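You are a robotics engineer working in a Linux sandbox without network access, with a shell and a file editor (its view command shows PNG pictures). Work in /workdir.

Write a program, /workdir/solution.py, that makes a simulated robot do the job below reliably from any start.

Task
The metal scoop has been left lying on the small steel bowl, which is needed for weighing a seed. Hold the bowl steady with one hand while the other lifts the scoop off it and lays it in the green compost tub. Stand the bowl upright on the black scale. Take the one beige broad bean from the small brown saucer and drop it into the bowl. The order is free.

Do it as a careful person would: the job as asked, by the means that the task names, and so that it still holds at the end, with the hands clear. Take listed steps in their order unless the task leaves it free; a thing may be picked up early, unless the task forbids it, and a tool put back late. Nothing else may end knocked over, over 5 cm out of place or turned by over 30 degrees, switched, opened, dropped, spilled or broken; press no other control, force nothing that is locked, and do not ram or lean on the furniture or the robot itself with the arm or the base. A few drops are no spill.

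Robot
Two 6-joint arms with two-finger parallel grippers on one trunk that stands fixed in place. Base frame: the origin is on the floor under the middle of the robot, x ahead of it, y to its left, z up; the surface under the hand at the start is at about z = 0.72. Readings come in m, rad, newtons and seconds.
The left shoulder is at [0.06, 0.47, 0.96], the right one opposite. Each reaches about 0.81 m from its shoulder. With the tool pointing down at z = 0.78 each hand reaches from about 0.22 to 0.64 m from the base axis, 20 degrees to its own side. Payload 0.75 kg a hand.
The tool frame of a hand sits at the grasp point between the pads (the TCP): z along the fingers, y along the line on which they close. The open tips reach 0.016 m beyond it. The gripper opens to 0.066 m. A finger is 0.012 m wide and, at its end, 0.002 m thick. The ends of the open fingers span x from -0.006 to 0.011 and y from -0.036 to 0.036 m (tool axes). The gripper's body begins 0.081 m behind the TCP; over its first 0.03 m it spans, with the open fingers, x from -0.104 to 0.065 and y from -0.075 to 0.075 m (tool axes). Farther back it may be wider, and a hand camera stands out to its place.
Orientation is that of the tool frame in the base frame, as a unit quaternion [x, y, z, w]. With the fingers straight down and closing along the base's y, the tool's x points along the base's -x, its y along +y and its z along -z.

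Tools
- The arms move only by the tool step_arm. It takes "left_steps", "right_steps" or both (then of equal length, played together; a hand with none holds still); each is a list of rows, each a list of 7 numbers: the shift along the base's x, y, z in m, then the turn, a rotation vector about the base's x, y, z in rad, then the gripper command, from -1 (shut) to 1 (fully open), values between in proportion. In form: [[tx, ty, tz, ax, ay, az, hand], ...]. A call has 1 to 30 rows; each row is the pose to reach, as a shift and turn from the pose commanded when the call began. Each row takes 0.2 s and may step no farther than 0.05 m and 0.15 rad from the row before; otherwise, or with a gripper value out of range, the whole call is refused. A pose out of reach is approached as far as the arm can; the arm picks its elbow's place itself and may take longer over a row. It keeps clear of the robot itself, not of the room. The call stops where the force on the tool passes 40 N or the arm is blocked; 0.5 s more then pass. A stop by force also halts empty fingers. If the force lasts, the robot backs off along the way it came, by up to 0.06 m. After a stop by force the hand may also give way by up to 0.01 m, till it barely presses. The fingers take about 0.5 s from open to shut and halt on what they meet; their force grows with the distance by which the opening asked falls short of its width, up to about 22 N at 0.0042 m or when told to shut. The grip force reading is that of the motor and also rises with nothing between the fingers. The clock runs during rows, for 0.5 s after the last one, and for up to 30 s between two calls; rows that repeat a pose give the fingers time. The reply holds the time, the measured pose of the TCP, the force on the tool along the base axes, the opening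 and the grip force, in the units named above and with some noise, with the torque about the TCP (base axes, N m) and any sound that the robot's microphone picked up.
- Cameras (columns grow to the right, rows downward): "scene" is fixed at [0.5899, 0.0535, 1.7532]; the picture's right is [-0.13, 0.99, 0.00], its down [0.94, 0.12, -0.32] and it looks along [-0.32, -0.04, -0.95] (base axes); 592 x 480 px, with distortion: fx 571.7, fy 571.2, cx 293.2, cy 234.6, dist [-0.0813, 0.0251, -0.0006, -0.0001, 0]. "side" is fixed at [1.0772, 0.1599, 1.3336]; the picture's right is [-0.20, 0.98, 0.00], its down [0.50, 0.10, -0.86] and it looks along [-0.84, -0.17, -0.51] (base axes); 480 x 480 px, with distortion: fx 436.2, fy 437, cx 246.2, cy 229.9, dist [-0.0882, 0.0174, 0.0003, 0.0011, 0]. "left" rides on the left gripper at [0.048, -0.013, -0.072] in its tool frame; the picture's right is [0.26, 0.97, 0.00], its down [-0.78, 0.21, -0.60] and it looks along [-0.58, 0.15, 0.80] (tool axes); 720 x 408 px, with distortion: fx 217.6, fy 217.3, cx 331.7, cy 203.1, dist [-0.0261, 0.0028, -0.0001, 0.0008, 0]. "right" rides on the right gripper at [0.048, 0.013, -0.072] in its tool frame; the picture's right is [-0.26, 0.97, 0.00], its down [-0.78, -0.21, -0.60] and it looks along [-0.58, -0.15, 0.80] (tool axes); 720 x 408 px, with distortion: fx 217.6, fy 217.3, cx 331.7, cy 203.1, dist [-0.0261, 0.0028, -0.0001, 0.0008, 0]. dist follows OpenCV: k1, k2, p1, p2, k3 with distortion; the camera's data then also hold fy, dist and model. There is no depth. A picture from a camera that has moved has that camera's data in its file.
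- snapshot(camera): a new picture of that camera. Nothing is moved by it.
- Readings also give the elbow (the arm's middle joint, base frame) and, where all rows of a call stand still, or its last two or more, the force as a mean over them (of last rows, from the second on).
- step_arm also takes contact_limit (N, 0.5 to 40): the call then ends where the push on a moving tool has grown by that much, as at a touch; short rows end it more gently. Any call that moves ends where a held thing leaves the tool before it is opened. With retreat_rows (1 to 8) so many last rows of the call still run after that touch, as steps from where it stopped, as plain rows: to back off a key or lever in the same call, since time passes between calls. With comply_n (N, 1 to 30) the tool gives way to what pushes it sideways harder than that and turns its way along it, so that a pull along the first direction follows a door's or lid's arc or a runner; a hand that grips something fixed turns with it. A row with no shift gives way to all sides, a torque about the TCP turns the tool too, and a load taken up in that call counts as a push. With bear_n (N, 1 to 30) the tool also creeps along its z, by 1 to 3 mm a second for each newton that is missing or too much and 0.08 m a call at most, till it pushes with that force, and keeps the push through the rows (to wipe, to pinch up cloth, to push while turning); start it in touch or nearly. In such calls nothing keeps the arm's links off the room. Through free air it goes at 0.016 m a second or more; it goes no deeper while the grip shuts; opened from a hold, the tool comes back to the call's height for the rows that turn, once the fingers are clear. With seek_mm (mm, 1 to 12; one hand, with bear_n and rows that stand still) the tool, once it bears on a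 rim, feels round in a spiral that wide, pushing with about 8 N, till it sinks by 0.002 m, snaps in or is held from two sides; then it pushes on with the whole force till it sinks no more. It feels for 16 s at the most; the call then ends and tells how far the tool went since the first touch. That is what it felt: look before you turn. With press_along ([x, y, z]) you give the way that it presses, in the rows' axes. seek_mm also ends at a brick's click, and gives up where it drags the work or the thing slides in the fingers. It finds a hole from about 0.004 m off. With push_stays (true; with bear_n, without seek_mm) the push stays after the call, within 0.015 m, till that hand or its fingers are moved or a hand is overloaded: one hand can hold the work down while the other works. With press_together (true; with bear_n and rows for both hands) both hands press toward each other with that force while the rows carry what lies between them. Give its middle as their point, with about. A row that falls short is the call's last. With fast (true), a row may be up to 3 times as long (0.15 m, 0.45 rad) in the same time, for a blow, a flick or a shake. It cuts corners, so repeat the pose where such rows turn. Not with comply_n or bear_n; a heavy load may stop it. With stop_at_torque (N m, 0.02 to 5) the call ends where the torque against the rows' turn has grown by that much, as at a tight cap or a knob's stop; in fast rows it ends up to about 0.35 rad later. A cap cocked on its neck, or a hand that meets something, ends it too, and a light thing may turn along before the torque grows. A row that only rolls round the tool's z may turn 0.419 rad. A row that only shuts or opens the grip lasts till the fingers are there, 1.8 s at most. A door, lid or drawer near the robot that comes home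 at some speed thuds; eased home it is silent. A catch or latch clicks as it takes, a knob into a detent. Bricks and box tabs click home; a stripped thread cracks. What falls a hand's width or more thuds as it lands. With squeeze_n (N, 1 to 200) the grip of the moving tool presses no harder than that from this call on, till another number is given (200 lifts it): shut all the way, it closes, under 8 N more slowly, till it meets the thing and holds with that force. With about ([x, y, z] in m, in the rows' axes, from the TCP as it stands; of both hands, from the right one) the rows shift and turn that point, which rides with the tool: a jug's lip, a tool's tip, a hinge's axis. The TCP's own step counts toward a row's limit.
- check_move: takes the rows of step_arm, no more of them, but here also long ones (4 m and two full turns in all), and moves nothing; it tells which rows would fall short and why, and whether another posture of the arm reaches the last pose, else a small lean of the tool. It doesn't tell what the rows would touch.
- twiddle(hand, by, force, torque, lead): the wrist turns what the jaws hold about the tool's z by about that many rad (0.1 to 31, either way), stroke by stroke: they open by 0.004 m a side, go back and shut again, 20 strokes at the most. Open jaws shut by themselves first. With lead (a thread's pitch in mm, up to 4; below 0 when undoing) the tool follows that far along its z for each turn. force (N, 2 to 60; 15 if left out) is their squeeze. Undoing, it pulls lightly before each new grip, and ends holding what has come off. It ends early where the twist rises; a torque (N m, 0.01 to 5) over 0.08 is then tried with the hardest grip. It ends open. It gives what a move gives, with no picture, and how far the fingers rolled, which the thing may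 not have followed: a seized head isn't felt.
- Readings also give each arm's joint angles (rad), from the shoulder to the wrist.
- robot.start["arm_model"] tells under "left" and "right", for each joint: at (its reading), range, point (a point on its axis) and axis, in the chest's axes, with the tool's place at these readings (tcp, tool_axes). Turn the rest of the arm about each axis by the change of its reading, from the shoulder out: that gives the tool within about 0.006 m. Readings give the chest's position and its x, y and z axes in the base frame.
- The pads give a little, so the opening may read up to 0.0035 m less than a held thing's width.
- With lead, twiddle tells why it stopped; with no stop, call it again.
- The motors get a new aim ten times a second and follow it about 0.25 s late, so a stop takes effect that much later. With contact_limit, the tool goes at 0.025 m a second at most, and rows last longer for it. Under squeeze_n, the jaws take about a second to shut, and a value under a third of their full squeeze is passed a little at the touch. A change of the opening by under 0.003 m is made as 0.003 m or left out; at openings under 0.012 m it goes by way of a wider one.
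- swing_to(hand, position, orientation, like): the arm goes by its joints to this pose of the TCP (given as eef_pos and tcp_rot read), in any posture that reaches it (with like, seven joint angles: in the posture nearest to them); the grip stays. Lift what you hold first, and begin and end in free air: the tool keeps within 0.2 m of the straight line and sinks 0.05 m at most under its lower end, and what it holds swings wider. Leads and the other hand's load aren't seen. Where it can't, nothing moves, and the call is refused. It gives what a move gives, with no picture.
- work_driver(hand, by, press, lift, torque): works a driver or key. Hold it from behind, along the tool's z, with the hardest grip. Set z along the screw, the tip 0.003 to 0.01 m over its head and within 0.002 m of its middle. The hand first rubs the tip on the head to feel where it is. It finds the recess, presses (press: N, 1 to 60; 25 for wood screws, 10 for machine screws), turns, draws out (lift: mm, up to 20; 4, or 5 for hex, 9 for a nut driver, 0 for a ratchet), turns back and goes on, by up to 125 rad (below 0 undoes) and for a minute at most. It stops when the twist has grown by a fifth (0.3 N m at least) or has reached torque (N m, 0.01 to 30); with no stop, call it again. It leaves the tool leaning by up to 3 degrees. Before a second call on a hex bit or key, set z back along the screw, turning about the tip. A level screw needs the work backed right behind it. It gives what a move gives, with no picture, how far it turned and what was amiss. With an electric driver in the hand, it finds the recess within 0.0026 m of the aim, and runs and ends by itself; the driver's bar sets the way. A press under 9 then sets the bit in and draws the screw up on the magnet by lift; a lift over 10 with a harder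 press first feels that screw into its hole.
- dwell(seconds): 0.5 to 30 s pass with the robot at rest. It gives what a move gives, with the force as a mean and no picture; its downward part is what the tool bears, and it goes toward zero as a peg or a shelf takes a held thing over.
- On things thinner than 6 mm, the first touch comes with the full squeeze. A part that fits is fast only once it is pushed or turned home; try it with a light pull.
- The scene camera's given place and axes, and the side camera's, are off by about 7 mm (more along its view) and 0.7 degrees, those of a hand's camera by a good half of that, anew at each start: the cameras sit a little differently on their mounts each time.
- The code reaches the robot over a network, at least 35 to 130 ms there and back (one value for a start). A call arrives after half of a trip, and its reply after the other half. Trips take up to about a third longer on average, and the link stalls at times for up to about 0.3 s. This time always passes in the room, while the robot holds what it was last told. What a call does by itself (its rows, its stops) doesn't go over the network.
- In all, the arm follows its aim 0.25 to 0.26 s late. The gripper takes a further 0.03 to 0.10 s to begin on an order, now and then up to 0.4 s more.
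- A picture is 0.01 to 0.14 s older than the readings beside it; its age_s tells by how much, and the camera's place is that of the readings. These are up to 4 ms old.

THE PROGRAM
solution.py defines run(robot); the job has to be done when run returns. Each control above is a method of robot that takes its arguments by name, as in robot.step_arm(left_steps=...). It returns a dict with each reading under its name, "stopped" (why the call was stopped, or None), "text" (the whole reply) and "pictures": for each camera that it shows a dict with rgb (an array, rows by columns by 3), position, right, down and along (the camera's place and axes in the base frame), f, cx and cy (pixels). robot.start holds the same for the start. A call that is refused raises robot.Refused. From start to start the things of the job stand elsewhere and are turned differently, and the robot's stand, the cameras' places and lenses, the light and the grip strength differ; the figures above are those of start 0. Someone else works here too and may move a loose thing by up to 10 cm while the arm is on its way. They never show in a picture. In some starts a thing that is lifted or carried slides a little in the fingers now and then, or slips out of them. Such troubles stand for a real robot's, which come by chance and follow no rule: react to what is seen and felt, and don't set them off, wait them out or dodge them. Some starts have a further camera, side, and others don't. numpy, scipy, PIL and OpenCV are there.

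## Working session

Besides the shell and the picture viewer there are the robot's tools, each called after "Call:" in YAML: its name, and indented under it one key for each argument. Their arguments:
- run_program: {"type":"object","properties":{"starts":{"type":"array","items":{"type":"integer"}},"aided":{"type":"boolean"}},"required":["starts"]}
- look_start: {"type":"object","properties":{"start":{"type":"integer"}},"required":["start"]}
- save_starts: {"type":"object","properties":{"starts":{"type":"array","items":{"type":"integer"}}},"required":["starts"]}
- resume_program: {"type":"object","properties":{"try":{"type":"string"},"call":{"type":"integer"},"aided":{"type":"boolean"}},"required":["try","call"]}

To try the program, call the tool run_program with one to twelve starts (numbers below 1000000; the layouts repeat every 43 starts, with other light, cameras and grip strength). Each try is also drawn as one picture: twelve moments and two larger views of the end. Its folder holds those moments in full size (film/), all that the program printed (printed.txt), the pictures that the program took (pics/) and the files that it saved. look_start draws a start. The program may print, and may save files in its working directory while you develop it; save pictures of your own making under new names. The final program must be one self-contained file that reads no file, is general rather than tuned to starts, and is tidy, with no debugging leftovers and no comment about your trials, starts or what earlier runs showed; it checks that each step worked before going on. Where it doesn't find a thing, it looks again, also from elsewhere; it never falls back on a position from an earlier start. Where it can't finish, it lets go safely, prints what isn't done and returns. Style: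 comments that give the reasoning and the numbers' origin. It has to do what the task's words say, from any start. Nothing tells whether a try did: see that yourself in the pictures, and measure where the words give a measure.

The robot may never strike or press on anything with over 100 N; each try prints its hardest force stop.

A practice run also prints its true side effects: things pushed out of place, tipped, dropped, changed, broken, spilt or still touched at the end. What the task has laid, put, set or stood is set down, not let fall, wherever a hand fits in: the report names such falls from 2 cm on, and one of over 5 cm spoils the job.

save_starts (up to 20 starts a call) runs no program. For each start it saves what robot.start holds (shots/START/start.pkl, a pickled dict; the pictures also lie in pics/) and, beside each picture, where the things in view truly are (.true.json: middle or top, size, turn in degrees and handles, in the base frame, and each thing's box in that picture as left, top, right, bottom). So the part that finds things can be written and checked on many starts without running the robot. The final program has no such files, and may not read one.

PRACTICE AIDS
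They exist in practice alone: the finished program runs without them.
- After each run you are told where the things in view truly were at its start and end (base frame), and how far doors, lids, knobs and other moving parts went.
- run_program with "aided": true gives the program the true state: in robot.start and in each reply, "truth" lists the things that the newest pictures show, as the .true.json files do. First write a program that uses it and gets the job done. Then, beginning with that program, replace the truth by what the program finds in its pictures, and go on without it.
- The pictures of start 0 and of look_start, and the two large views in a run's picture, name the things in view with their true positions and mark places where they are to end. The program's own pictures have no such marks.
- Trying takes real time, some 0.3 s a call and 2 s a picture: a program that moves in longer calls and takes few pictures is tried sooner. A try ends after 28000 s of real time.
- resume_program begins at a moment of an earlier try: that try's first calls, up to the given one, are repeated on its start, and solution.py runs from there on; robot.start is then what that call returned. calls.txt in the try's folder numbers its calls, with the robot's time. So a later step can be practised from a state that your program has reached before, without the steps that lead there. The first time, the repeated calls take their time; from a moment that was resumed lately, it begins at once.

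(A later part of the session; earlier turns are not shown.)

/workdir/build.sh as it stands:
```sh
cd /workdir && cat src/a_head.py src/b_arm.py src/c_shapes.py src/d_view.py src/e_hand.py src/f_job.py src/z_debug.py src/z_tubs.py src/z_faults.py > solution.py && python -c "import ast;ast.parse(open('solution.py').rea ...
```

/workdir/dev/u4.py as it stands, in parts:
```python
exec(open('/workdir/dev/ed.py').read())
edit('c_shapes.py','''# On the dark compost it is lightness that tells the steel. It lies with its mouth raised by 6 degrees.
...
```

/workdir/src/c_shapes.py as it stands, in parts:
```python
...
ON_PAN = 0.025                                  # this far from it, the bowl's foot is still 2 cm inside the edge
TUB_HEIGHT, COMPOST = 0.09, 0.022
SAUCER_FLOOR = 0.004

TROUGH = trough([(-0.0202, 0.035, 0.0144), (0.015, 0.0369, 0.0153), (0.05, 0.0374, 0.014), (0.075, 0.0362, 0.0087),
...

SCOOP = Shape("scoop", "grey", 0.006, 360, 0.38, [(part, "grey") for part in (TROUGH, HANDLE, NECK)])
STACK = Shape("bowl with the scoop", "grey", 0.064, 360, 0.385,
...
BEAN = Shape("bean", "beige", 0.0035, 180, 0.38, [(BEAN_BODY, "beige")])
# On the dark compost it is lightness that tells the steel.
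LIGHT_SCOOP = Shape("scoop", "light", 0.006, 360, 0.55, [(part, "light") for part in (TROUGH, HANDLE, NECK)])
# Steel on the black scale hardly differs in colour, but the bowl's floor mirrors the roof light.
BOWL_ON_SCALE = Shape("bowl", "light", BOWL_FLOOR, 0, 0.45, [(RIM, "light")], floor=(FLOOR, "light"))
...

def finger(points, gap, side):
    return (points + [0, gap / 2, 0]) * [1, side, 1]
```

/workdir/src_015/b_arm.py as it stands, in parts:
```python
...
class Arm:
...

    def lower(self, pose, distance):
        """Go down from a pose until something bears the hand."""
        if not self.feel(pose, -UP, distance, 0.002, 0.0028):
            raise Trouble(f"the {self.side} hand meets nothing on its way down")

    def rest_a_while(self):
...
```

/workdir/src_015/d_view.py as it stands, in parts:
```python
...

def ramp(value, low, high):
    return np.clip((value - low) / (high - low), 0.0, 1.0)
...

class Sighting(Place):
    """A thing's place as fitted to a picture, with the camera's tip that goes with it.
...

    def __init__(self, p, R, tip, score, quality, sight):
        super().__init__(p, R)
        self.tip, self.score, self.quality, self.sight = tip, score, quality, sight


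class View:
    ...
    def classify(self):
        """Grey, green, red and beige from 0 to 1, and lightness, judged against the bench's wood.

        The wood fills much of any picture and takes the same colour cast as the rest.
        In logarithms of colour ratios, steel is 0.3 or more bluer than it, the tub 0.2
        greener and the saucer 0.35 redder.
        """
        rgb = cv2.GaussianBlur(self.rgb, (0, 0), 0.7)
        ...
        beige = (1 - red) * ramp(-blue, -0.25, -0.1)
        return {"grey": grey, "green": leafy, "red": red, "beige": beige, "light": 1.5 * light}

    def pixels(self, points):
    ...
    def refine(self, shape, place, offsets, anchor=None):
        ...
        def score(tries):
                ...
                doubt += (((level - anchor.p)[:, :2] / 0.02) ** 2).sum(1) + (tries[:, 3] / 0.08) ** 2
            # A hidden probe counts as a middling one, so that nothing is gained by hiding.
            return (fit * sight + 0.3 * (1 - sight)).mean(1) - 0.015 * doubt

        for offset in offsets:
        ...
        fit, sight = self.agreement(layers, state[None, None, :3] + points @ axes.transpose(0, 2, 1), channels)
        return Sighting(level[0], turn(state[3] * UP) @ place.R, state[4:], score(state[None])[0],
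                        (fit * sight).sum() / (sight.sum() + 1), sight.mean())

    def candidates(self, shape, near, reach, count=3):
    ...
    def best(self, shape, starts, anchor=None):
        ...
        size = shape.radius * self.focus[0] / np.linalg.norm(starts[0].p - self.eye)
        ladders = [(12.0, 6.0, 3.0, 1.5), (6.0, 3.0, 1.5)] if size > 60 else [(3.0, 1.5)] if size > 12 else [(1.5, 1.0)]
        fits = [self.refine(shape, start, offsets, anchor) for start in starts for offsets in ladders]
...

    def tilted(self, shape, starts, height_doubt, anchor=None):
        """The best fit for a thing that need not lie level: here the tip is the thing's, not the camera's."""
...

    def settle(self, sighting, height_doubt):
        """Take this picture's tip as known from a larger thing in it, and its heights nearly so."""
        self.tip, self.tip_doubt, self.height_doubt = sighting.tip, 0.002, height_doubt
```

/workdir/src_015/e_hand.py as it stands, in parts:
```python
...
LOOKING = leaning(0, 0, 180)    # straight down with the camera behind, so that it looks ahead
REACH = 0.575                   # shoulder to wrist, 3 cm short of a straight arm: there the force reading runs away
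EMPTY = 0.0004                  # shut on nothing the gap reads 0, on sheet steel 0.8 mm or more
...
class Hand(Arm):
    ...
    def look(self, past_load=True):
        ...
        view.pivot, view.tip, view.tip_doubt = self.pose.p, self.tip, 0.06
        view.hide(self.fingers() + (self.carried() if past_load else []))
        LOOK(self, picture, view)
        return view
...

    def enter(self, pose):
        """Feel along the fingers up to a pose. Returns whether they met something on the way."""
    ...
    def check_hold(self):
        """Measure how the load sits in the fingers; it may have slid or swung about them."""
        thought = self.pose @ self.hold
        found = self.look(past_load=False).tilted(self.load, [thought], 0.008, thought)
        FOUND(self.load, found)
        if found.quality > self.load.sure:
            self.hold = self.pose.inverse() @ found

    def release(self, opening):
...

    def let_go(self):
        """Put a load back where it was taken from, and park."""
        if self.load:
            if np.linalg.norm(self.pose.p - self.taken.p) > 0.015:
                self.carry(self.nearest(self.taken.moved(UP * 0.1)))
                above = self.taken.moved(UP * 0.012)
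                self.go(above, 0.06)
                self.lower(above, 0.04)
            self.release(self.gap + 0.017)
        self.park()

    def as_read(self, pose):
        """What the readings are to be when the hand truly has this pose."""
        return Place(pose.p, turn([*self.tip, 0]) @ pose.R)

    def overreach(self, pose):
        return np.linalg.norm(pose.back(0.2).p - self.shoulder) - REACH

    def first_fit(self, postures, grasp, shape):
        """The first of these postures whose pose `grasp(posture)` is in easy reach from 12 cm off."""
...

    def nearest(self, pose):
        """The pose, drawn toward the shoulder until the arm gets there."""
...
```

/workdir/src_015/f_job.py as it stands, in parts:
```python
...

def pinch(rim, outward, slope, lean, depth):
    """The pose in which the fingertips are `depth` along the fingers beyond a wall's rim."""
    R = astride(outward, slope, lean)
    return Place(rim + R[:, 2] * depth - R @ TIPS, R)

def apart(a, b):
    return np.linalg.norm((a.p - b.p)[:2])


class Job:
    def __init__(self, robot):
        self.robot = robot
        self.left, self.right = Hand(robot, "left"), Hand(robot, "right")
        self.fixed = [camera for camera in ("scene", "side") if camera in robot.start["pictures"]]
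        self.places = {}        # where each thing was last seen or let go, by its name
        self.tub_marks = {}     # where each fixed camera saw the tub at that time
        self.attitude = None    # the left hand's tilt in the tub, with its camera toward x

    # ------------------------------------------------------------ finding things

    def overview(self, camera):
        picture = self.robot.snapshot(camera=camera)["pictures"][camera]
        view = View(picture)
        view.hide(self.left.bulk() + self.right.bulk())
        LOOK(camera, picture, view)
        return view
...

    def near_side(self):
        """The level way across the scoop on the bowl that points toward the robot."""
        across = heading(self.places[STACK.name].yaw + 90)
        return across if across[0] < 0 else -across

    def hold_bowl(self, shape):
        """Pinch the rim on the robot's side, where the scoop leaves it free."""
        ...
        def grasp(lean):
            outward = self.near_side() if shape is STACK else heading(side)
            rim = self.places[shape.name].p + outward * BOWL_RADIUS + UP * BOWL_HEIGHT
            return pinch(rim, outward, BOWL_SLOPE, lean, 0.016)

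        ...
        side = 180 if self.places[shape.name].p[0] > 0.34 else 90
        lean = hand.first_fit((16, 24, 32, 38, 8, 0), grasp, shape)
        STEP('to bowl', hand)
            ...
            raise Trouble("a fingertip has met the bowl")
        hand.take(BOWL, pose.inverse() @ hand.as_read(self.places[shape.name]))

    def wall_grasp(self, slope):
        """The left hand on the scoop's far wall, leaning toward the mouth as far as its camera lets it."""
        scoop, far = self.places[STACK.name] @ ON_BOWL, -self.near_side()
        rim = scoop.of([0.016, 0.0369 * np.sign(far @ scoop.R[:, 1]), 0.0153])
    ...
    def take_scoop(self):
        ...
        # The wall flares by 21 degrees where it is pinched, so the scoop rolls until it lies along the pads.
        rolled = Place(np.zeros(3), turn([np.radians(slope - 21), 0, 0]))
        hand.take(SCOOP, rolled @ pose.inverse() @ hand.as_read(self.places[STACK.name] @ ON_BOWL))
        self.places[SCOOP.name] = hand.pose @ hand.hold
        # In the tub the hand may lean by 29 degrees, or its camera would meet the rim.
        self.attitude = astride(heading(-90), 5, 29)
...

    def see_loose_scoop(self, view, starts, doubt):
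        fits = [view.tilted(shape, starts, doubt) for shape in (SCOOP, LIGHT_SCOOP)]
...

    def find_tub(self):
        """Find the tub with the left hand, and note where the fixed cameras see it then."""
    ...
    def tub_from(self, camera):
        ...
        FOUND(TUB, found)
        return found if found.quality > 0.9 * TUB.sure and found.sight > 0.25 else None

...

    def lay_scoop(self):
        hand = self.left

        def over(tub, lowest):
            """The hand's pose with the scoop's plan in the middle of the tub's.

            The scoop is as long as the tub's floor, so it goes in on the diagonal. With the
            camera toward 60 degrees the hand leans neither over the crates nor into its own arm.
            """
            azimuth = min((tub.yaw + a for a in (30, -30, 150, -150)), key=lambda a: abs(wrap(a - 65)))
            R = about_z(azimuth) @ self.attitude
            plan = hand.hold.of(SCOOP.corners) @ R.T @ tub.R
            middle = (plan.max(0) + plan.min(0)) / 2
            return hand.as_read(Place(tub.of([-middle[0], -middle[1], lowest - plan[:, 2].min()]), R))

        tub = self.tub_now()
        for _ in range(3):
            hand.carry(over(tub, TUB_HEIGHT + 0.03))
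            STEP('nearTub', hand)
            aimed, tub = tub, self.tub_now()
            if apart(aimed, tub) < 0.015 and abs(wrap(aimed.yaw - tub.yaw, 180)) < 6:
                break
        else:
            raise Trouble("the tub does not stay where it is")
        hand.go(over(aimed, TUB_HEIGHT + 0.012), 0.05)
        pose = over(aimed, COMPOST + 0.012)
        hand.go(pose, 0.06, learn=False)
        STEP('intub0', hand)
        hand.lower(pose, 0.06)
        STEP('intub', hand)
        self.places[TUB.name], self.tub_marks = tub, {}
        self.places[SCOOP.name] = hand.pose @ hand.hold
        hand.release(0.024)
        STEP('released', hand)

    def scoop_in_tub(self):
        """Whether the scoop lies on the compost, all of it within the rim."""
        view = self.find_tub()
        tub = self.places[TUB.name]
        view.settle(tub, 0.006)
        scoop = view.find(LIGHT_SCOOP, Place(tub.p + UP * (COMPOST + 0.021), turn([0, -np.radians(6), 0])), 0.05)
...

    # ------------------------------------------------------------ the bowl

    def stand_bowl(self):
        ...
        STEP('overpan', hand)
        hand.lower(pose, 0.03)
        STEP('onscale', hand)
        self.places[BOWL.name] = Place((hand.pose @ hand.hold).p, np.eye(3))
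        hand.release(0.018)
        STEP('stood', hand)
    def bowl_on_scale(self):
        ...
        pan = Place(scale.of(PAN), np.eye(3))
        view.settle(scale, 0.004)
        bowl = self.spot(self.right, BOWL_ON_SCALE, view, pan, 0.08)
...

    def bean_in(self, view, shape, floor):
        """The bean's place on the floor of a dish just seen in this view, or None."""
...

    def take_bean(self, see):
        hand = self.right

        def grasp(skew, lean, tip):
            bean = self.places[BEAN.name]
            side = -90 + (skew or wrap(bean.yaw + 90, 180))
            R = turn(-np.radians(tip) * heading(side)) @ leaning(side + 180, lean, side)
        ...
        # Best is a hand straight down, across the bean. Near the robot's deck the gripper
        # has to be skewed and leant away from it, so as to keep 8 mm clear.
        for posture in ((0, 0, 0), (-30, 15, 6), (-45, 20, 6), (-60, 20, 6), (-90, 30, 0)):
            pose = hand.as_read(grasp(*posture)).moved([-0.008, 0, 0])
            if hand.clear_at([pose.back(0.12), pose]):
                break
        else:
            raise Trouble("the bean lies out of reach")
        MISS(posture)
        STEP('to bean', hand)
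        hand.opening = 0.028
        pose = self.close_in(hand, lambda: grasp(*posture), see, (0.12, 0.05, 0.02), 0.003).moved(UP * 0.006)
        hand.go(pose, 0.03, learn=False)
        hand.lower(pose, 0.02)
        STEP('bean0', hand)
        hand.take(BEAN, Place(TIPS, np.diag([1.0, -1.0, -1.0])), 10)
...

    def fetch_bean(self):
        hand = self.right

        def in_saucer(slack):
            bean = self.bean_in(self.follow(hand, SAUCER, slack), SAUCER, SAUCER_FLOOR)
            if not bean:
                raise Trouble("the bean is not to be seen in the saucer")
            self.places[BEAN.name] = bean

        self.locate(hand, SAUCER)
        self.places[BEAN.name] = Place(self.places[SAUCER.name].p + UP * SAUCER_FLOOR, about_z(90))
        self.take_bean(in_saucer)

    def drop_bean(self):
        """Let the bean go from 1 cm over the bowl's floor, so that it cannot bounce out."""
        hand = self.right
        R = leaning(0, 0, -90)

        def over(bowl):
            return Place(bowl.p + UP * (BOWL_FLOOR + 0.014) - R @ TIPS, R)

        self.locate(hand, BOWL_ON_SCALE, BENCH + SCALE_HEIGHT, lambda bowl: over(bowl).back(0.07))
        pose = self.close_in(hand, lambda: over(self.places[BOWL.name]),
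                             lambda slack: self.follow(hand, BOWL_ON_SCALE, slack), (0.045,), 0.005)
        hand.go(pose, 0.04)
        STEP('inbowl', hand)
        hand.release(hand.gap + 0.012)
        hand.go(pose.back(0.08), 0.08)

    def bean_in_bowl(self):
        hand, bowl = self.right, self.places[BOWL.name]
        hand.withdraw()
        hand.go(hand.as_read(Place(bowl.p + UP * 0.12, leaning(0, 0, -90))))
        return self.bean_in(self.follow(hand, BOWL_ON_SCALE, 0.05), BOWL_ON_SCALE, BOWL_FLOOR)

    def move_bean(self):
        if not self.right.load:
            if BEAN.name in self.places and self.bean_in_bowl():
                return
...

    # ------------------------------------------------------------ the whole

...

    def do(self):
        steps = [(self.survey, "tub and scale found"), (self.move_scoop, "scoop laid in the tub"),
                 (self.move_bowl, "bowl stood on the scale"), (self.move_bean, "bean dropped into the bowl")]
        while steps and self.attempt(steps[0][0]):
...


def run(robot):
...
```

```bash
cd /workdir && cp -r src src_016 && cat > /tmp/e1.py <<'EOF'
exec(open('/workdir/dev/ed.py').read())
edit('c_shapes.py',
'''SCOOP = Shape("scoop", "grey", 0.006, 360, 0.38, [(part, "grey") for part in (TROUGH, HANDLE, NECK)])''',
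'''SCOOP = Shape("scoop", "steel", 0.006, 360, 0.45, [(part, "steel") for part in (TROUGH, HANDLE, NECK)])''',
'''# On the dark compost it is lightness that tells the steel.
LIGHT_SCOOP = Shape("scoop", "light", 0.006, 360, 0.55, [(part, "light") for part in (TROUGH, HANDLE, NECK)])
''','''# Beige tells the bean from the saucer and the bowl, but from the wood only its yellow does.
STRAY_BEAN = Shape("bean", "yellow", 0.0035, 180, 0.38, [(BEAN_BODY, "yellow")])
''',
'''

def finger(points, gap, side):''','''
# The front of the robot's deck, which overhangs the bench.
DECK = box((FREE_X[0] - 0.1, FREE_X[0]), (-0.6, 0.6), (0.773, 0.833))


def finger(points, gap, side):''',
'''TUB_HEIGHT, COMPOST = 0.09, 0.022
''','''TUB_HEIGHT, COMPOST = 0.09, 0.022
TUB_INSIDE = np.array([0.107, 0.077])           # half its length and width just above the compost
''')
edit('d_view.py',
'''        """Grey, green, red and beige from 0 to 1, and lightness, judged against the bench's wood.
''','''        """Each colour class from 0 to 1, and lightness, judged against the bench's wood.
''',
'''        greener and the saucer 0.35 redder.
''','''        greener, the saucer 0.35 redder and the bean 0.1 yellower.
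''',
'''        return {"grey": grey, "green": leafy, "red": red, "beige": beige, "light": 1.5 * light}
''','''        yellow = ramp(green - 0.45 * blue, 0.04, 0.08) * ramp(light, -0.5, -0.2) * ramp(-blue, -0.35, -0.2)
        # Steel is lighter than compost and the scale, which are grey too, and white where it glints.
        steel = np.maximum(grey * ramp(light, -1.75, -1.25), ramp(self.rgb.min(2), 205, 235))
        return {"grey": grey, "steel": steel, "green": leafy, "red": red, "beige": beige, "yellow": yellow,
                "light": 1.5 * light}
''')
between('d_view.py','    def tilted(','    def settle(','''    def fit_slanted(self, shape, start, doubt, offsets):
        """Fit a thing that may lie at any slant, with the camera's tip taken as known.

        `doubt` is how far its place (three values) and its turn (three, rad) may be off `start`.
        """
        def places(tries):
            return start.p + tries[:, :3], turn(tries[:, 3:]) @ start.R

        def agreement(tries):
            p, R = places(tries)
            return self.agreement(layers, self.as_seen(p[:, None] + points @ R.transpose(0, 2, 1), self.tip), channels)

        def score(tries):
            return merit(*agreement(tries), ((tries / doubt) ** 2).sum(1))

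        state = np.zeros(6)
        for offset in offsets:
            layers = self.layers(shape.colours, 0.5 * offset)
            (p,), (R,) = places(state[None])
            points, channels = self.probes(shape, Place(self.as_seen(p, self.tip), turn([*self.tip, 0]) @ R), offset)
            slack = 1.3 * offset * np.linalg.norm(p - self.eye) / self.focus[0]
            spread = slack * np.array([1, 1, 2, 2, 2, 1]) / np.repeat([1, shape.radius], 3)
            state = search(score, state, np.minimum(spread, doubt), 7, 160)
        (p,), (R,) = places(state[None])
        return Sighting(p, R, self.tip, score(state[None])[0], *agreement(state[None]))

''')
edit('d_view.py',
'''    def __init__(self, p, R, tip, score, quality, sight):
        super().__init__(p, R)
        self.tip, self.score, self.quality, self.sight = tip, score, quality, sight
''','''    def __init__(self, p, R, tip, score, fit, sight):
        super().__init__(p, R)
        self.tip, self.score = tip, score
        self.quality, self.sight = (fit * sight).sum() / (sight.sum() + 1), sight.mean()
''',
'''class Sighting(Place):''','''def merit(fit, sight, doubt):
    """The score of each try. A hidden probe counts as a middling one, so that nothing is gained by hiding."""
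    return (fit * sight + 0.3 * (1 - sight)).mean(1) - 0.015 * doubt


class Sighting(Place):''',
'''            # A hidden probe counts as a middling one, so that nothing is gained by hiding.
            return (fit * sight + 0.3 * (1 - sight)).mean(1) - 0.015 * doubt
''','''            return merit(fit, sight, doubt)
''',
'''        return Sighting(level[0], turn(state[3] * UP) @ place.R, state[4:], score(state[None])[0],
                        (fit * sight).sum() / (sight.sum() + 1), sight.mean())
''','''        return Sighting(level[0], turn(state[3] * UP) @ place.R, state[4:], score(state[None])[0], fit, sight)
''')
edit('e_hand.py',
'''        view.hide(self.fingers() + (self.carried() if past_load else []))
''','''        view.hide(self.fingers() + [view.as_seen(DECK, self.tip)] + (self.carried() if past_load else []))
''',
'''        thought = self.pose @ self.hold
        found = self.look(past_load=False).tilted(self.load, [thought], 0.008, thought)
        FOUND(self.load, found)
        if found.quality > self.load.sure:
            self.hold = self.pose.inverse() @ found
''','''        doubt = np.array([0.02, 0.02, 0.008, 0.15, 0.15, 0.01])
        view = self.look(past_load=False)
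        found = view.fit_slanted(self.load, self.true_pose() @ self.hold, doubt, (6.0, 3.0, 1.5))
        FOUND(self.load, found)
        if found.quality > self.load.sure:
            self.hold = self.true_pose().inverse() @ found
''',
'''    def overreach(self, pose):''','''    def true_pose(self):
        return Place(self.pose.p, turn([*-self.tip, 0]) @ self.pose.R)

    def overreach(self, pose):''')
edit('f_job.py','''        view.hide(self.left.bulk() + self.right.bulk())
''','''        view.hide(self.left.bulk() + self.right.bulk() + [DECK])
''')
EOF
python /tmp/e1.py && sed -i "s/def fits_of(l): .*/def fits_of(l): return [(globals().get(f['shape'],SCOOP),Sighting(f['p'],f['R'],f['tip'],0,np.array([f['quality']]),np.array([f['sight']]))) for f in l['fits']]/" dev/lib.py
cat > dev/dk.py <<'EOF'
exec(open('/workdir/dev/lib.py').read())
from multiprocessing import Pool
def one(a):
    run,i=a; l=load(run)[i]; v=view_of(l); v.hide([v.as_seen(DECK,v.tip)]); fits=[]
    for sh,f in fits_of(l)[:1]:
        g=v.track(sh,Place([*f.p[:2],f.p[2]],f.R)); fits.append((sh,g))
        t=l['truth'][{'tub':'compost tub','saucer':'bean saucer','scale':'seed scale'}.get(sh.name,'weighing dish')]
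        print(run,i,l['cam'],sh.name,'q %.2f -> %.2f s %.2f'%(l['fits'][0]['quality'],g.quality,g.sight),(f.p-t['centre'])[:2]*1000,(g.p-t['centre'])[:2]*1000,round(f.yaw),round(g.yaw),t['yaw'])
    return draw(v,fits,.5 if l['cam'] in('left','right') else .42)
if __name__=='__main__':
    C=[('016_start20',i) for i in (0,1,2,3,23,24,32,33,34,38,40,11)]
    L=load('016_start27'); C+=[('016_start27',i) for i,l in enumerate(L) if l['fits'] and l['fits'][0]['shape']=='SAUCER']
    mont(Pool(4).map(one,C),4,'v/a.png',[f'{a[4:]} {b}' for a,b in C])
EOF
python dev/dk.py
```

```text
016_start20 0 scene tub q 0.43 -> 0.60 s 0.62 [-18.5   9.1] [-18.9   8.9] 173 173 -8.0
016_start20 1 side tub q 0.54 -> 0.63 s 0.25 [ 53.3 -12.3] [ 54.7 -12.4] -8 -8 -9.0
016_start20 34 side tub q 0.54 -> 0.62 s 0.31 [38.5 20.1] [40.4 19.9] 79 79 -11.0
016_start20 38 left tub q 0.48 -> 0.72 s 0.52 [ 3.1 13.2] [-0.7 13.7] 170 170 -12.0
016_start20 2 left tub q 0.71 -> 0.77 s 0.62 [2.9 5.5] [2.7 6.3] -7 -7 -9.0
016_start20 3 scene tub q 0.44 -> 0.61 s 0.61 [-18.3   8.6] [-19.4   7.4] -7 -7 -9.0
016_start27 45 right saucer q 0.73 -> 0.73 s 0.95 [3.5 1.4] [3.1 1.2] 0 0 -90.0
016_start27 46 right saucer q 0.76 -> 0.76 s 0.74 [0.2 4.5] [-0.5  4.9] 0 0 -90.0
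016_start20 32 left tub q 0.56 -> 0.74 s 0.55 [-5.9 15.3] [-5.4 14.3] -10 -10 -11.0
016_start20 33 scene tub q 0.45 -> 0.62 s 0.62 [-17.7   8.7] [-18.    8.1] -10 -10 -11.0
016_start27 42 scene saucer q 0.45 -> 0.72 s 0.54 [-6.6 11.4] [-6.2 11. ] 0 0 -90.0
016_start27 43 right saucer q 0.60 -> 0.74 s 0.71 [9.6 7.1] [7.2 6.7] 0 0 -90.0
016_start27 47 right saucer q 0.77 -> 0.77 s 0.70 [-1.2  6. ] [-1.4  5.5] 0 0 -90.0
016_start20 23 scene tub q 0.40 -> 0.56 s 0.42 [3.6 4.1] [-17.5   7.4] -9 -9 -10.0
016_start20 24 side tub q 0.60 -> 0.78 s 0.17 [26.6 23.7] [27.4 23.4] 80 79 -10.0
016_start20 40 left tub q 0.72 -> 0.77 s 0.62 [-1.3 10.8] [-0.9 11.5] -11 -11 -12.0
016_start20 11 right bowl with the scoop q 0.52 -> 0.52 s 0.71 [ 1.9 15.9] [ 1.7 16. ] 92 91 -90.0
```

View /workdir/v/a.png

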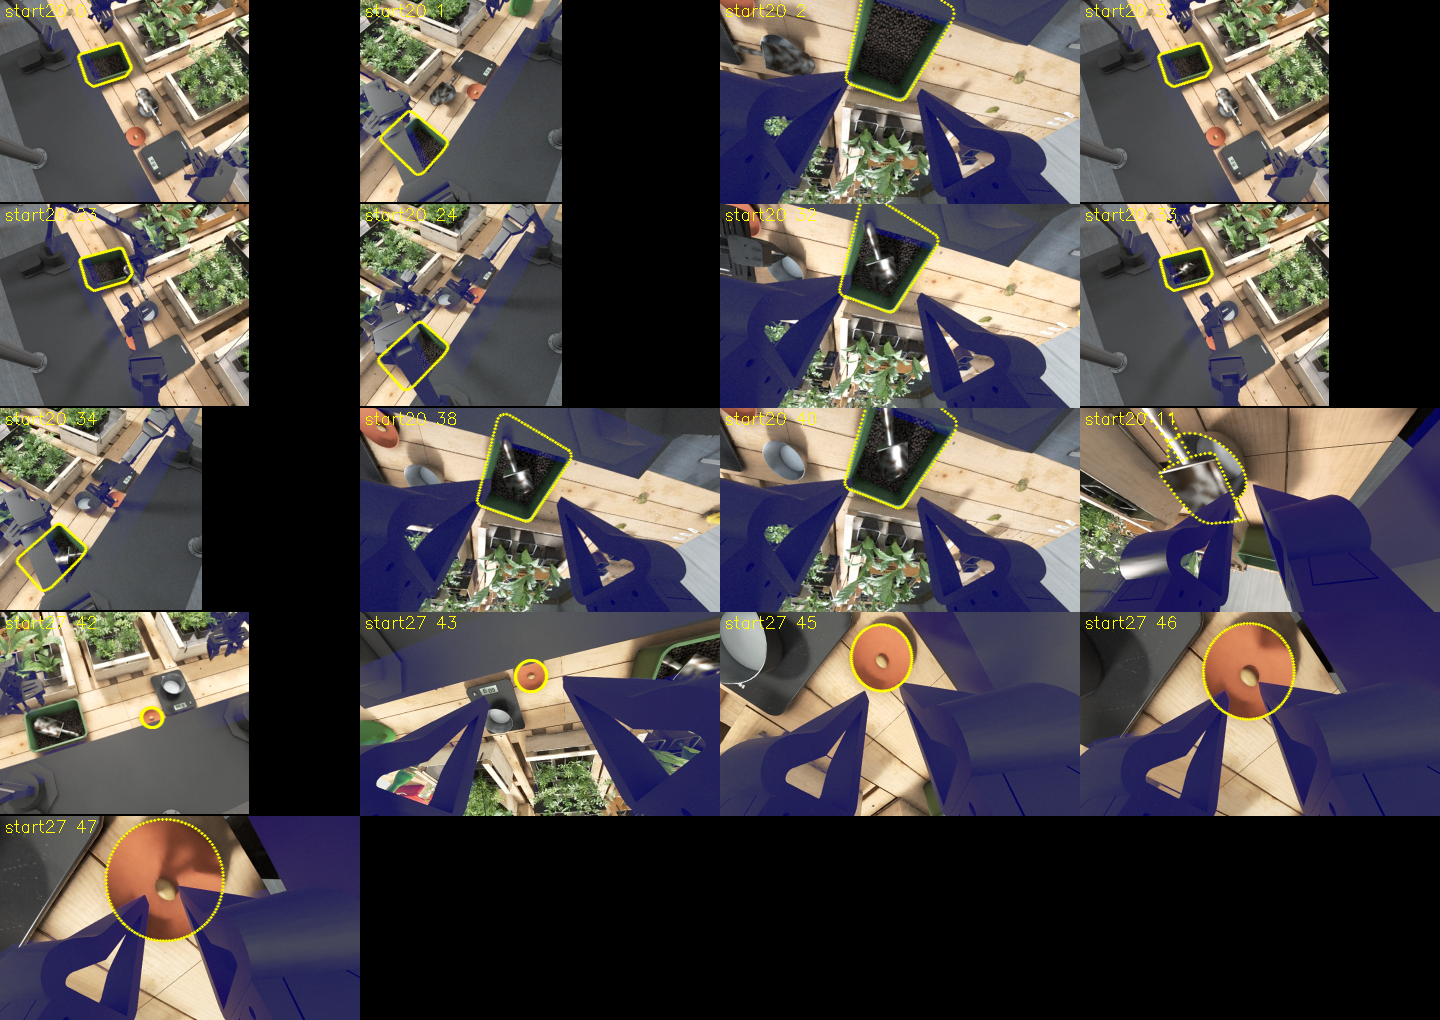

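```bash
cd /workdir && cat > /tmp/e2.py <<'EOF'
exec(open('/workdir/dev/ed.py').read())
edit('b_arm.py','''    def lower(self, pose, distance):
        """Go down from a pose until something bears the hand."""
        if not self.feel(pose, -UP, distance, 0.002, 0.0028):
            raise Trouble(f"the {self.side} hand meets nothing on its way down")
''','''    def lower(self, pose, distance):
        """Go down from a pose until something bears the hand. Returns whether anything did."""
        return self.feel(pose, -UP, distance, 0.002, 0.0028)
''')
between('e_hand.py','    def let_go(self):','    def as_read(','''    def let_go(self):
        """Set a load down where it was taken from or, failing that, right where it is; then park."""
        if self.load:
            if np.linalg.norm(self.pose.p - self.taken.p) > 0.015:
                try:
                    self.carry(self.nearest(self.taken.moved(UP * 0.1)))
                    self.go(self.taken.moved(UP * 0.012), 0.06)
                except Trouble as trouble:
                    print(f"let_go: {trouble}")
                self.lower(self.pose, self.pose.p[2] - BENCH)
            self.load = None
            self.grip(self.gap + 0.017)
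        self.park()

''')
between('e_hand.py','    def first_fit(','    def nearest(','''    def first_fit(self, postures, pose_for):
        """The first of these postures whose pose is in easy reach from 12 cm off, and 8 mm clear of the deck."""
        for posture in postures:
            pose = self.as_read(pose_for(posture))
            there = self.overreach(pose) < 0 and self.line(pose.back(0.12))
            path = there and self.line(pose, q=there[-1])
            nearer = pose.moved([-0.008, 0, 0])
            # A wrist that is straighter than 0.25 rad has to spin for every small step.
            if path and path[-1][4] > 0.25 and self.clear_at([nearer.back(0.12), nearer]):
                return posture
        raise Trouble(f"the {self.side} hand finds no posture for {np.round(pose.p, 2)}")

''')
edit('f_job.py',
'''def apart(a, b):
    return np.linalg.norm((a.p - b.p)[:2])
''','''def apart(a, b):
    return np.linalg.norm((a.p - b.p)[:2])


def near_side(stack):
    """The level way across the scoop on the bowl that points toward the robot."""
    across = heading(stack.yaw + 90)
    return across if across[0] < 0 else -across


def berth(tub, points):
    """The shift that puts these points on the tub's base with most room to its walls and the deck; and that room."""
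    ways = np.vstack([tub.R.T[:2], -tub.R.T[:2], heading(180)])
    walls = np.r_[TUB_INSIDE, TUB_INSIDE, tub.p[0] - FREE_X[0]] - (points @ ways.T).max(0)
    steps = np.arange(-0.12, 0.12, 0.002)
    shifts = box(steps, steps, (-points[:, 2].min(),))
    gaps = walls - shifts @ ways.T
    best = np.exp(-gaps / 0.005).sum(1).argmin()
    return tub.p + shifts[best], gaps[best].min()
''',
'''    def near_side(self):
        """The level way across the scoop on the bowl that points toward the robot."""
        across = heading(self.places[STACK.name].yaw + 90)
        return across if across[0] < 0 else -across

''','',
'''            outward = self.near_side() if shape is STACK else heading(side)
            rim = self.places[shape.name].p + outward * BOWL_RADIUS + UP * BOWL_HEIGHT
''','''            bowl = self.places[shape.name]
            outward = near_side(bowl) if shape is STACK else heading(side)
            rim = bowl.p + outward * BOWL_RADIUS + UP * BOWL_HEIGHT
''',
'hand.first_fit((16, 24, 32, 38, 8, 0), grasp, shape)','hand.first_fit((16, 24, 32, 38, 8, 0), grasp)',
'hand.take(BOWL, pose.inverse() @ hand.as_read(self.places[shape.name]))','hand.take(BOWL, grasp(lean).inverse() @ self.places[shape.name])',
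'self.places[STACK.name] @ ON_BOWL, -self.near_side()','self.places[STACK.name] @ ON_BOWL, -near_side(self.places[STACK.name])',
'''        rolled = Place(np.zeros(3), turn([np.radians(slope - 21), 0, 0]))
        hand.take(SCOOP, rolled @ pose.inverse() @ hand.as_read(self.places[STACK.name] @ ON_BOWL))
        self.places[SCOOP.name] = hand.pose @ hand.hold
''','''        along = pose.R.T @ np.cross(UP, pose.R[:, 1])
        rolled = Place(np.zeros(3), turn(unit(along) * np.sign(along[0]) * np.radians(slope - 21)))
        hand.take(SCOOP, rolled @ self.wall_grasp(slope).inverse() @ self.places[STACK.name] @ ON_BOWL)
        self.places[SCOOP.name] = hand.true_pose() @ hand.hold
''')
between('f_job.py','    def see_loose_scoop(','    def find_tub(','''    def seek_scoop(self, view, near, reach):
        """The place of a scoop that may lie at any slant within `reach` of a point, or None."""
        starts = []
        for plan in view.candidates(SCOOP, np.array([*near[:2], BENCH + 0.05]), reach, 6):
            # Height, pitch and roll: on its back or side, leaning on the bowl or the tub, or across either.
            for height, pitch, roll in ((0.025, -6, 0), (0.037, 0, 90), (0.037, 0, -90), (0.07, -25, 0),
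                                        (0.07, 25, 0), (0.09, 15, 90), (0.09, 15, -90), (0.09, 0, 0)):
                ray = plan.p - view.eye
                starts.append(Place(view.eye + ray * (BENCH + height - view.eye[2]) / ray[2],
                                    plan.R @ turn([0, np.radians(pitch), 0]) @ turn([np.radians(roll), 0, 0])))
        for offsets, keep in (((6.0, 3.0), 8), ((3.0, 1.5), 1)):
            fits = [view.fit_slanted(SCOOP, start, LOOSE, offsets) for start in starts]
            starts = sorted(fits, key=lambda fit: -fit.score)[:keep]
        FOUND(SCOOP, starts[0])
        return starts[0] if starts[0].quality > SCOOP.sure and starts[0].sight > 0.6 else None

    def locate_scoop(self, bare_bowl):
        """Find a scoop that has got away: where it was lost, then from the bowl to beyond the tub."""
        hand, tub = self.left, self.places[TUB.name].p
        for near in (self.places[SCOOP.name].p, tub - [0, 0.25, 0], tub - [0, 0.1, 0], tub + [0, 0.1, 0]):
            # From a little farther out, since the fingers hide what lies 6 cm beyond the point.
            view = hand.look_over(near + [0.035, 0, 0])
            if bare_bowl:   # it would pass for the scoop's body
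                view.hide([view.as_seen(padded(bare_bowl.of(BOWL.corners), 0.012), view.tip)])
            found = self.seek_scoop(view, near, 0.18)
            if found:
                self.places[SCOOP.name] = found
                return
        raise Trouble("the scoop is not to be seen")

    def pick_up_scoop(self):
        """Take a scoop that has got away by its neck, where it balances whichever way up it lies."""
        hand = self.left

        def see(slack):
            last = self.places[SCOOP.name]
            view = hand.look()
            found = max((view.fit_slanted(SCOOP, last, LOOSE / 2, offsets) for offsets in LADDERS),
                        key=lambda fit: fit.score)
            FOUND(SCOOP, found)
            if found.quality < 0.8 * SCOOP.sure or apart(found, last) > slack:
                raise Trouble("the scoop is not where it was")
            self.places[SCOOP.name] = found

        def grasp(posture):
            scoop, (side, lean) = self.places[SCOOP.name], posture
            return Place(scoop.of([-0.055, 0, 0.006]), leaning(0, lean, scoop.yaw + side))

        sides = sorted((0, 180), key=lambda side: abs(wrap(self.places[SCOOP.name].yaw + side - 140)))
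        posture = hand.first_fit([(side, lean) for lean in (0, 15, -20, 30) for side in sides], grasp)
        hand.opening = 0.042
        hand.enter(self.close_in(hand, lambda: grasp(posture), see, (0.14, 0.08, 0.05), 0.005))
        hand.take(SCOOP, hand.true_pose().inverse() @ self.places[SCOOP.name])
        # It goes into the tub with its length level.
        length = leaning(0, 0, 0) @ hand.hold.R[:, 0]
        self.attitude = turn([0, np.arctan(length[2] / length[0]), 0]) @ leaning(0, 0, 0)
        hand.go(hand.pose.moved(UP * 0.03), 0.05)

''')
between('f_job.py','    def lay_scoop(','    # ------------------------------------------------------------ the bowl','''    def lay_scoop(self):
        hand = self.left

        def placed(tub, azimuth):
            R = about_z(azimuth) @ self.attitude
            p, room = berth(tub, hand.hold.of(SCOOP.corners) @ R.T)
            return Place(p, R), room

        def aim(tub):
            """The hand's pose with the scoop's lowest point at the tub's base.

            The scoop is as long as the tub's floor, so it goes in on a diagonal. With the camera
            toward 65 degrees the hand leans neither over the crates nor into its own arm; that
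            gives way, by 10 degrees a millimetre, where the deck leaves the scoop too little room.
            """
            azimuths = sorted((tub.yaw + end + way * angle for end in (0, 180) for way in (1, -1) for angle in (30, 40)),
                              key=lambda a: abs(wrap(a - 65)) - 10000 * min(placed(tub, a)[1], 0.0))
            azimuth = hand.first_fit(azimuths, lambda a: placed(tub, a)[0].moved(UP * COMPOST))
            MISS((wrap(azimuth), placed(tub, azimuth)[1] * 1000))
            return hand.as_read(placed(tub, azimuth)[0])

        tub = self.tub_now()
        for _ in range(3):
            pose = aim(tub)
            hand.carry(pose.moved(UP * (TUB_HEIGHT + 0.03)))
            STEP('nearTub', hand)
            aimed, tub = tub, self.tub_now()
            if apart(aimed, tub) < 0.015 and abs(wrap(aimed.yaw - tub.yaw, 180)) < 6:
                break
        else:
            raise Trouble("the tub does not stay where it is")
        hand.go(pose.moved(UP * (TUB_HEIGHT + 0.012)), 0.05)
        pose = pose.moved(UP * (COMPOST + 0.012))
        hand.go(pose, 0.06, learn=False)
        STEP('intub0', hand)
        # The scoop may give in the fingers unfelt, but 5 cm down it lies on the compost in any case.
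        hand.lower(pose, 0.05)
        STEP('intub', hand)
        self.places[TUB.name], self.tub_marks = tub, {}
        self.places[SCOOP.name] = hand.true_pose() @ hand.hold
        hand.release(hand.gap + 0.021)
        STEP('released', hand)

    def scoop_in_tub(self):
        """Whether all of the scoop lies within the tub's rim, and its middle below it."""
        view = self.find_tub()
        tub = self.places[TUB.name]
        view.settle(tub, 0.006)
        scoop = self.seek_scoop(view, tub.p, 0.08)
        if not scoop:
            return False
        self.places[SCOOP.name], inside = scoop, tub.inverse() @ scoop
        return inside.p[2] < TUB_HEIGHT - 0.015 and (np.abs(inside.of(SCOOP.corners)) < TUB.corners.max(0) + 0.005)[:, :2].all()

    def move_scoop(self):
        left, right = self.left, self.right
        if not left.load:
            covered = SCOOP.name not in self.places
            if not covered:
                # It has slipped or lies badly: free the way, then see where it is.
                right.let_go()
                if self.scoop_in_tub():
                    return
                stack = self.places[STACK.name]
                view = right.look_over(stack.p)
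                bare_bowl = self.spot(right, BOWL, view, stack, 0.12)
                covered = not bare_bowl and self.spot(right, STACK, view, stack, 0.12)
                if not covered:
                    right.park()
                    self.locate_scoop(bare_bowl)
                    self.pick_up_scoop()
            elif not right.load:
                self.locate(right, STACK)
            if covered:
                if not right.load:
                    self.hold_bowl(STACK)
                self.take_scoop()
        if right.load:
            self.lift_scoop()
        self.lay_scoop()
        if not self.scoop_in_tub():
            raise Trouble("the scoop does not lie in the tub")

''')
edit('f_job.py','found.sight > 0.25 else None','found.sight > 0.33 else None',
'''        hand.lower(pose, 0.03)
        STEP('onscale', hand)
        self.places[BOWL.name] = Place((hand.pose @ hand.hold).p, np.eye(3))
''','''        if not hand.lower(pose, 0.03):
            raise Trouble("the bowl does not meet the pan")
        STEP('onscale', hand)
        self.places[BOWL.name] = Place((hand.true_pose() @ hand.hold).p, np.eye(3))
''',
'''        def grasp(skew, lean, tip):
            bean = self.places[BEAN.name]
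''','''        def grasp(posture):
            bean, (skew, lean, tip) = self.places[BEAN.name], posture
''',
'''        # has to be skewed and leant away from it, so as to keep 8 mm clear.
        for posture in ((0, 0, 0), (-30, 15, 6), (-45, 20, 6), (-60, 20, 6), (-90, 30, 0)):
            pose = hand.as_read(grasp(*posture)).moved([-0.008, 0, 0])
            if hand.clear_at([pose.back(0.12), pose]):
                break
        else:
            raise Trouble("the bean lies out of reach")
''','''        # has to be skewed and leant away from it.
        posture = hand.first_fit(((0, 0, 0), (-30, 15, 6), (-45, 20, 6), (-60, 20, 6), (-90, 30, 0)), grasp)
''','lambda: grasp(*posture), see','lambda: grasp(posture), see',
'''        hand.lower(pose, 0.02)
''','''        if not hand.lower(pose, 0.02):
            raise Trouble("the fingertips do not meet what the bean lies on")
''',
'''

def pinch(rim''','''

# How far a loose scoop may be off a guess, in place and in turn (rad).
LOOSE = np.array([0.04, 0.04, 0.025, 0.4, 0.4, 0.4])


def pinch(rim''')
edit('d_view.py','''        ladders = [(12.0, 6.0, 3.0, 1.5), (6.0, 3.0, 1.5)] if size > 60 else''','''        ladders = LADDERS if size > 60 else''',
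'''def ramp(value''','''# The steps, in pixels, by which a large outline is fitted: from far off and from nearby.
LADDERS = [(12.0, 6.0, 3.0, 1.5), (6.0, 3.0, 1.5)]


def ramp(value''')
EOF
python /tmp/e2.py && cat > /tmp/t.py <<'EOF'
exec(open('/workdir/dev/lib.py').read())
stack=Place([.4,0,.72],about_z(90)); slope=8
scoop,far=stack@ON_BOWL,-near_side(stack); pose=pinch(scoop.of([0.016, 0.0369 * np.sign(far @ scoop.R[:, 1]), 0.0153]),far,slope,40,.023)
along = pose.R.T @ np.cross(UP, pose.R[:, 1]); print(unit(along)*100, np.cos(np.radians(40)),np.sin(np.radians(40)), pose.R[:,1]*100)
for ax in (unit(along)*np.sign(along[0]), np.array([np.cos(np.radians(40)),0,-np.sin(np.radians(40))])):
  hold=Place(np.zeros(3),turn(ax*np.radians(slope-21)))@pose.inverse()@scoop; P=pose@hold; print(P.p*1000,P.yaw,np.degrees(np.arcsin(P.R[2])))
att=astride(heading(-90),5,29)
for tub in (Place([.35,.3,.72],about_z(10)),Place([.265,.31,.72],about_z(-9)),Place([.29,.31,.72],about_z(-9)),Place([.265,.31,.72],about_z(40))):
    print(tub.p,tub.yaw,[(int(wrap(tub.yaw+a)),round(berth(tub,hold.of(SCOOP.corners)@(about_z(tub.yaw+a)@att).T)[1]*1000)) for a in (20,30,40,50,-20,-30,-40,-50,150,140,130,-150,-140)])
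EOF
python /tmp/t.py; grep -h "TUB" -B1 runs/01[56]_start*/out.txt | awk '/look scene/{c="scene"} /look side/{c="side"} /look left/{c="left"} /TUB/{for(i=1;i<=NF;i++) if($i=="s") print c, int($(i+1)*10)/10}' | sort | uniq -c
```

```text
[ 76.6  -0.  -64.3] 0.766044443118978 0.6427876096865393 [ 99.   -0.  -13.9]
[408.1  -9.5 771.4] 93.98571155991861 [  8.3 -25.5  62.9]
[408.1  -9.5 771.4] 93.98571155991861 [  8.3 -25.5  62.9]
[0.3 0.3 0.7] 9.999999999999998 [(30, 6), (40, 9), (50, -2), (60, -12), (-10, 5), (-20, 10), (-30, 4), (-40, -7), (160, 10), (150, 4), (140, -7), (-140, 9), (-130, -2)]
[0.3 0.3 0.7] -9.0 [(11, -7), (21, -2), (31, -3), (41, -12), (-29, -2), (-39, 4), (-49, 3), (-59, -7), (141, 2), (131, 3), (121, -7), (-159, 0), (-149, -2)]
[0.3 0.3 0.7] -9.0 [(11, 5), (21, 8), (31, -3), (41, -12), (-29, 5), (-39, 10), (-49, 4), (-59, -7), (141, 10), (131, 4), (121, -7), (-159, 9), (-149, -2)]
[0.3 0.3 0.7] 40.0 [(60, 6), (70, 9), (80, -2), (90, -12), (20, 1), (10, -3), (0, -5), (-10, -8), (-170, 1), (-180, -1), (170, -8), (-110, 9), (-100, -2)]
      1 left 0.6
      4 left 0.7
     25 left 0.8
      9 left 0.9
      4 scene 0.3
      9 scene 0.4
      5 scene 0.5
      7 scene 0.6
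     17 scene 0.7
     16 scene 0.8
      7 scene 0.9
     31 scene 1
      1 side 0
      2 side 0.1
      1 side 0.2
      4 side 0.3
      2 side 0.4
      1 side 0.6
      2 side 0.7
      1 side 0.8
     32 side 1
```

```bash
cd /workdir && cat > /tmp/e3.py <<'EOF'
exec(open('/workdir/dev/ed.py').read())
edit('f_job.py',
'''        along = pose.R.T @ np.cross(UP, pose.R[:, 1])
        rolled = Place(np.zeros(3), turn(unit(along) * np.sign(along[0]) * np.radians(slope - 21)))
        hand.take(SCOOP, rolled @ self.wall_grasp(slope).inverse() @ self.places[STACK.name] @ ON_BOWL)
''','''        stack, pose = self.places[STACK.name], self.wall_grasp(slope)
        along = np.cross(near_side(stack), UP) @ pose.R
        rolled = Place(np.zeros(3), turn(along * np.radians(slope - 21)))
        hand.take(SCOOP, rolled @ pose.inverse() @ stack @ ON_BOWL)
''',
'''    walls = np.r_[TUB_INSIDE, TUB_INSIDE, tub.p[0] - FREE_X[0]] -''','''    # The tub's flaring walls guide a scoop in, but it would stay lying on the deck: 6 mm more for that.
    walls = np.r_[TUB_INSIDE, TUB_INSIDE, tub.p[0] - FREE_X[0] - 0.006] -''',
'''by 10 degrees a millimetre, where the deck leaves the scoop too little room.''','''by 10 degrees a millimetre, where the scoop has less than 8 mm of room.''',
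'min(placed(tub, a)[1], 0.0)','min(placed(tub, a)[1], 0.008)',
'view.settle(tub, 0.006)','view.settle(tub.tip, 0.006)','view.settle(scale, 0.004)','view.settle(scale.tip, 0.004)')
edit('d_view.py','''    def settle(self, sighting, height_doubt):''','''    def settle(self, tip, height_doubt):''','= sighting.tip, 0.002, height_doubt','= tip, 0.002, height_doubt')
edit('e_hand.py','''    def enter(self, pose):''','''    def hover(self, point):
        """Go to 12 cm over a point, for a closer look."""
        self.withdraw()
        self.go(self.nearest(self.as_read(Place(point + UP * 0.12, SIDEWAYS))))

    def enter(self, pose):''',
'''REACH = 0.575''','''SIDEWAYS = leaning(0, 0, -90)   # with the camera on the right, which keeps the gripper's long side off the deck
REACH = 0.575''')
between('f_job.py','    def bean_in(self','    def take_bean(','''    def bean_in(self, shape, floor, slack):
        """Look at a dish again. Returns whether the bean lies on its floor, and notes where."""
        view = self.follow(self.right, shape, slack)
        dish = self.places[shape.name]
        view.settle(dish.tip, 0.001)
        found = view.find(BEAN, dish.moved(UP * floor), 0.035)
        FOUND(BEAN, found)
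        there = found.quality > BEAN.sure and apart(found, dish) < 0.04
        if there:
            self.places[BEAN.name] = found
        return there

    def bean_at(self, guess, slack):
        """Look for the bean on the bench or the scale. Returns whether it lies near a guess, and notes where."""
        view = self.right.look()
        view.settle(self.right.tip, 0.001)
        on_scale = (np.abs(self.places[SCALE.name].inverse().of(guess.p)) < SCALE.corners.max(0))[:2].all()
        found = view.find(STRAY_BEAN, Place([*guess.p[:2], BENCH + SCALE_HEIGHT * on_scale], guess.R), slack)
        FOUND(STRAY_BEAN, found)
        there = found.quality > STRAY_BEAN.sure
        if there:
            self.places[BEAN.name] = found
        return there

    def locate_stray_bean(self):
        """Search round where it was lost, the saucer and the bowl, and look closer at whatever might be it."""
        hand = self.right
        for near in [self.places[name].p for name in (BEAN.name, SAUCER.name, BOWL.name) if name in self.places]:
            view = hand.look_over(near + [0.035, 0, 0])
            view.settle(hand.tip, 0.004)
            for guess in view.candidates(STRAY_BEAN, np.array([*near[:2], BENCH]), 0.2):
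                found = view.best(STRAY_BEAN, [guess])
                FOUND(STRAY_BEAN, found)
                if found.quality > 0.6 * STRAY_BEAN.sure:
                    hand.hover(found.p)
                    if self.bean_at(found, 0.04):
                        return
        raise Trouble("the bean is not to be seen")

''')
edit('f_job.py','''    def take_bean(self, see):
        hand = self.right

''','''    def take_bean(self, still_there):
        hand = self.right

        def see(slack):
            if not still_there(slack):
                raise Trouble("the bean is not where it was")

''')
between('f_job.py','    def fetch_bean(','    # ------------------------------------------------------------ the whole','''    def fetch_bean(self):
        self.locate(self.right, SAUCER)
        self.right.hover(self.places[SAUCER.name].p)
        if self.bean_in(SAUCER, SAUCER_FLOOR, 0.05):
            self.take_bean(lambda slack: self.bean_in(SAUCER, SAUCER_FLOOR, slack))
        else:
            self.locate_stray_bean()
            self.take_bean(lambda slack: self.bean_at(self.places[BEAN.name], slack))

    def drop_bean(self):
        """Let the bean go from 1 cm over the bowl's floor, so that it cannot bounce out."""
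        hand = self.right

        def over(bowl):
            return Place(bowl.p + UP * (BOWL_FLOOR + 0.014) - SIDEWAYS @ TIPS, SIDEWAYS)

        self.locate(hand, BOWL_ON_SCALE, BENCH + SCALE_HEIGHT, lambda bowl: over(bowl).back(0.07))
        pose = self.close_in(hand, lambda: over(self.places[BOWL.name]),
                             lambda slack: self.follow(hand, BOWL_ON_SCALE, slack), (0.045,), 0.005)
        hand.go(pose, 0.04)
        STEP('inbowl', hand)
        hand.release(hand.gap + 0.012)
        hand.go(pose.back(0.08), 0.08)

    def bean_in_bowl(self):
        self.right.hover(self.places[BOWL.name].p)
        return self.bean_in(BOWL_ON_SCALE, BOWL_FLOOR, 0.05)

    def move_bean(self):
        if not self.right.load:
            if BEAN.name in self.places and self.bean_in_bowl():
                return
            self.fetch_bean()
        self.drop_bean()
        if not self.bean_in_bowl():
            raise Trouble("the bean does not lie in the bowl")

''')
edit('f_job.py','Place((hand.pose @ hand.hold).p, np.eye(3))\n                hand.load = None','Place((hand.true_pose() @ hand.hold).p, np.eye(3))\n                hand.load = None')
between('f_job.py','    def do(self):','def run(robot)','''    def do(self):
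        """Work through the steps. The bowl is left where it is as long as the scoop lies on it."""
        self.attempt(self.survey)
        undone = []
        for step, text in ((self.move_scoop, "scoop laid in the tub"), (self.move_bowl, "bowl stood on the scale"),
                           (self.move_bean, "bean dropped into the bowl")):
            blocked = undone and (step == self.move_bean and len(undone) > 1 or False)
        print("Not done: " + "; ".join(undone) if undone else "Done.")


''')
EOF
python /tmp/e3.py; grep -n "def survey" -A60 src/f_job.py | head -70
```

```text
539:    def survey(self):
540-        self.left.park()
541-        self.right.park()
542-        self.find_tub()
543-        self.locate(self.right, SCALE)
544-
545-    def recover(self):
546-        """After a mishap: note where a load was lost, and take empty hands out of the way."""
547-        for hand in (self.left, self.right):
548-            hand.rest_a_while()
549-            if hand.load and hand.gap < EMPTY:
550-                self.places[hand.load.name] = Place((hand.true_pose() @ hand.hold).p, np.eye(3))
551-                hand.load = None
552-            if not hand.load:
553-                hand.grip(max(hand.opening, 0.019))
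554-                hand.withdraw()
555-
556-    def attempt(self, step):
557-        """Try a step up to four times. Returns whether it worked."""
558-        for count in range(4):
559-            try:
560-                if count:
561-                    self.recover()
562-                step()
563-                return True
564-            except (Trouble, self.robot.Refused) as trouble:
565-                print(f"{step.__name__}: {trouble}")
566-                TROUBLE(self, trouble)
567-        return False
568-
569-    def do(self):
570-        """Work through the steps. The bowl is left where it is as long as the scoop lies on it."""
571-        self.attempt(self.survey)
572-        undone = []
573-        for step, text in ((self.move_scoop, "scoop laid in the tub"), (self.move_bowl, "bowl stood on the scale"),
574-                           (self.move_bean, "bean dropped into the bowl")):
575-            blocked = undone and (step == self.move_bean and len(undone) > 1 or False)
576-        print("Not done: " + "; ".join(undone) if undone else "Done.")
577-
578-
579-def run(robot):
580-    job = Job(robot)
581-    BEGIN(job)
582-    try:
583-        job.do()
584-    finally:
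585-        END(job)
```

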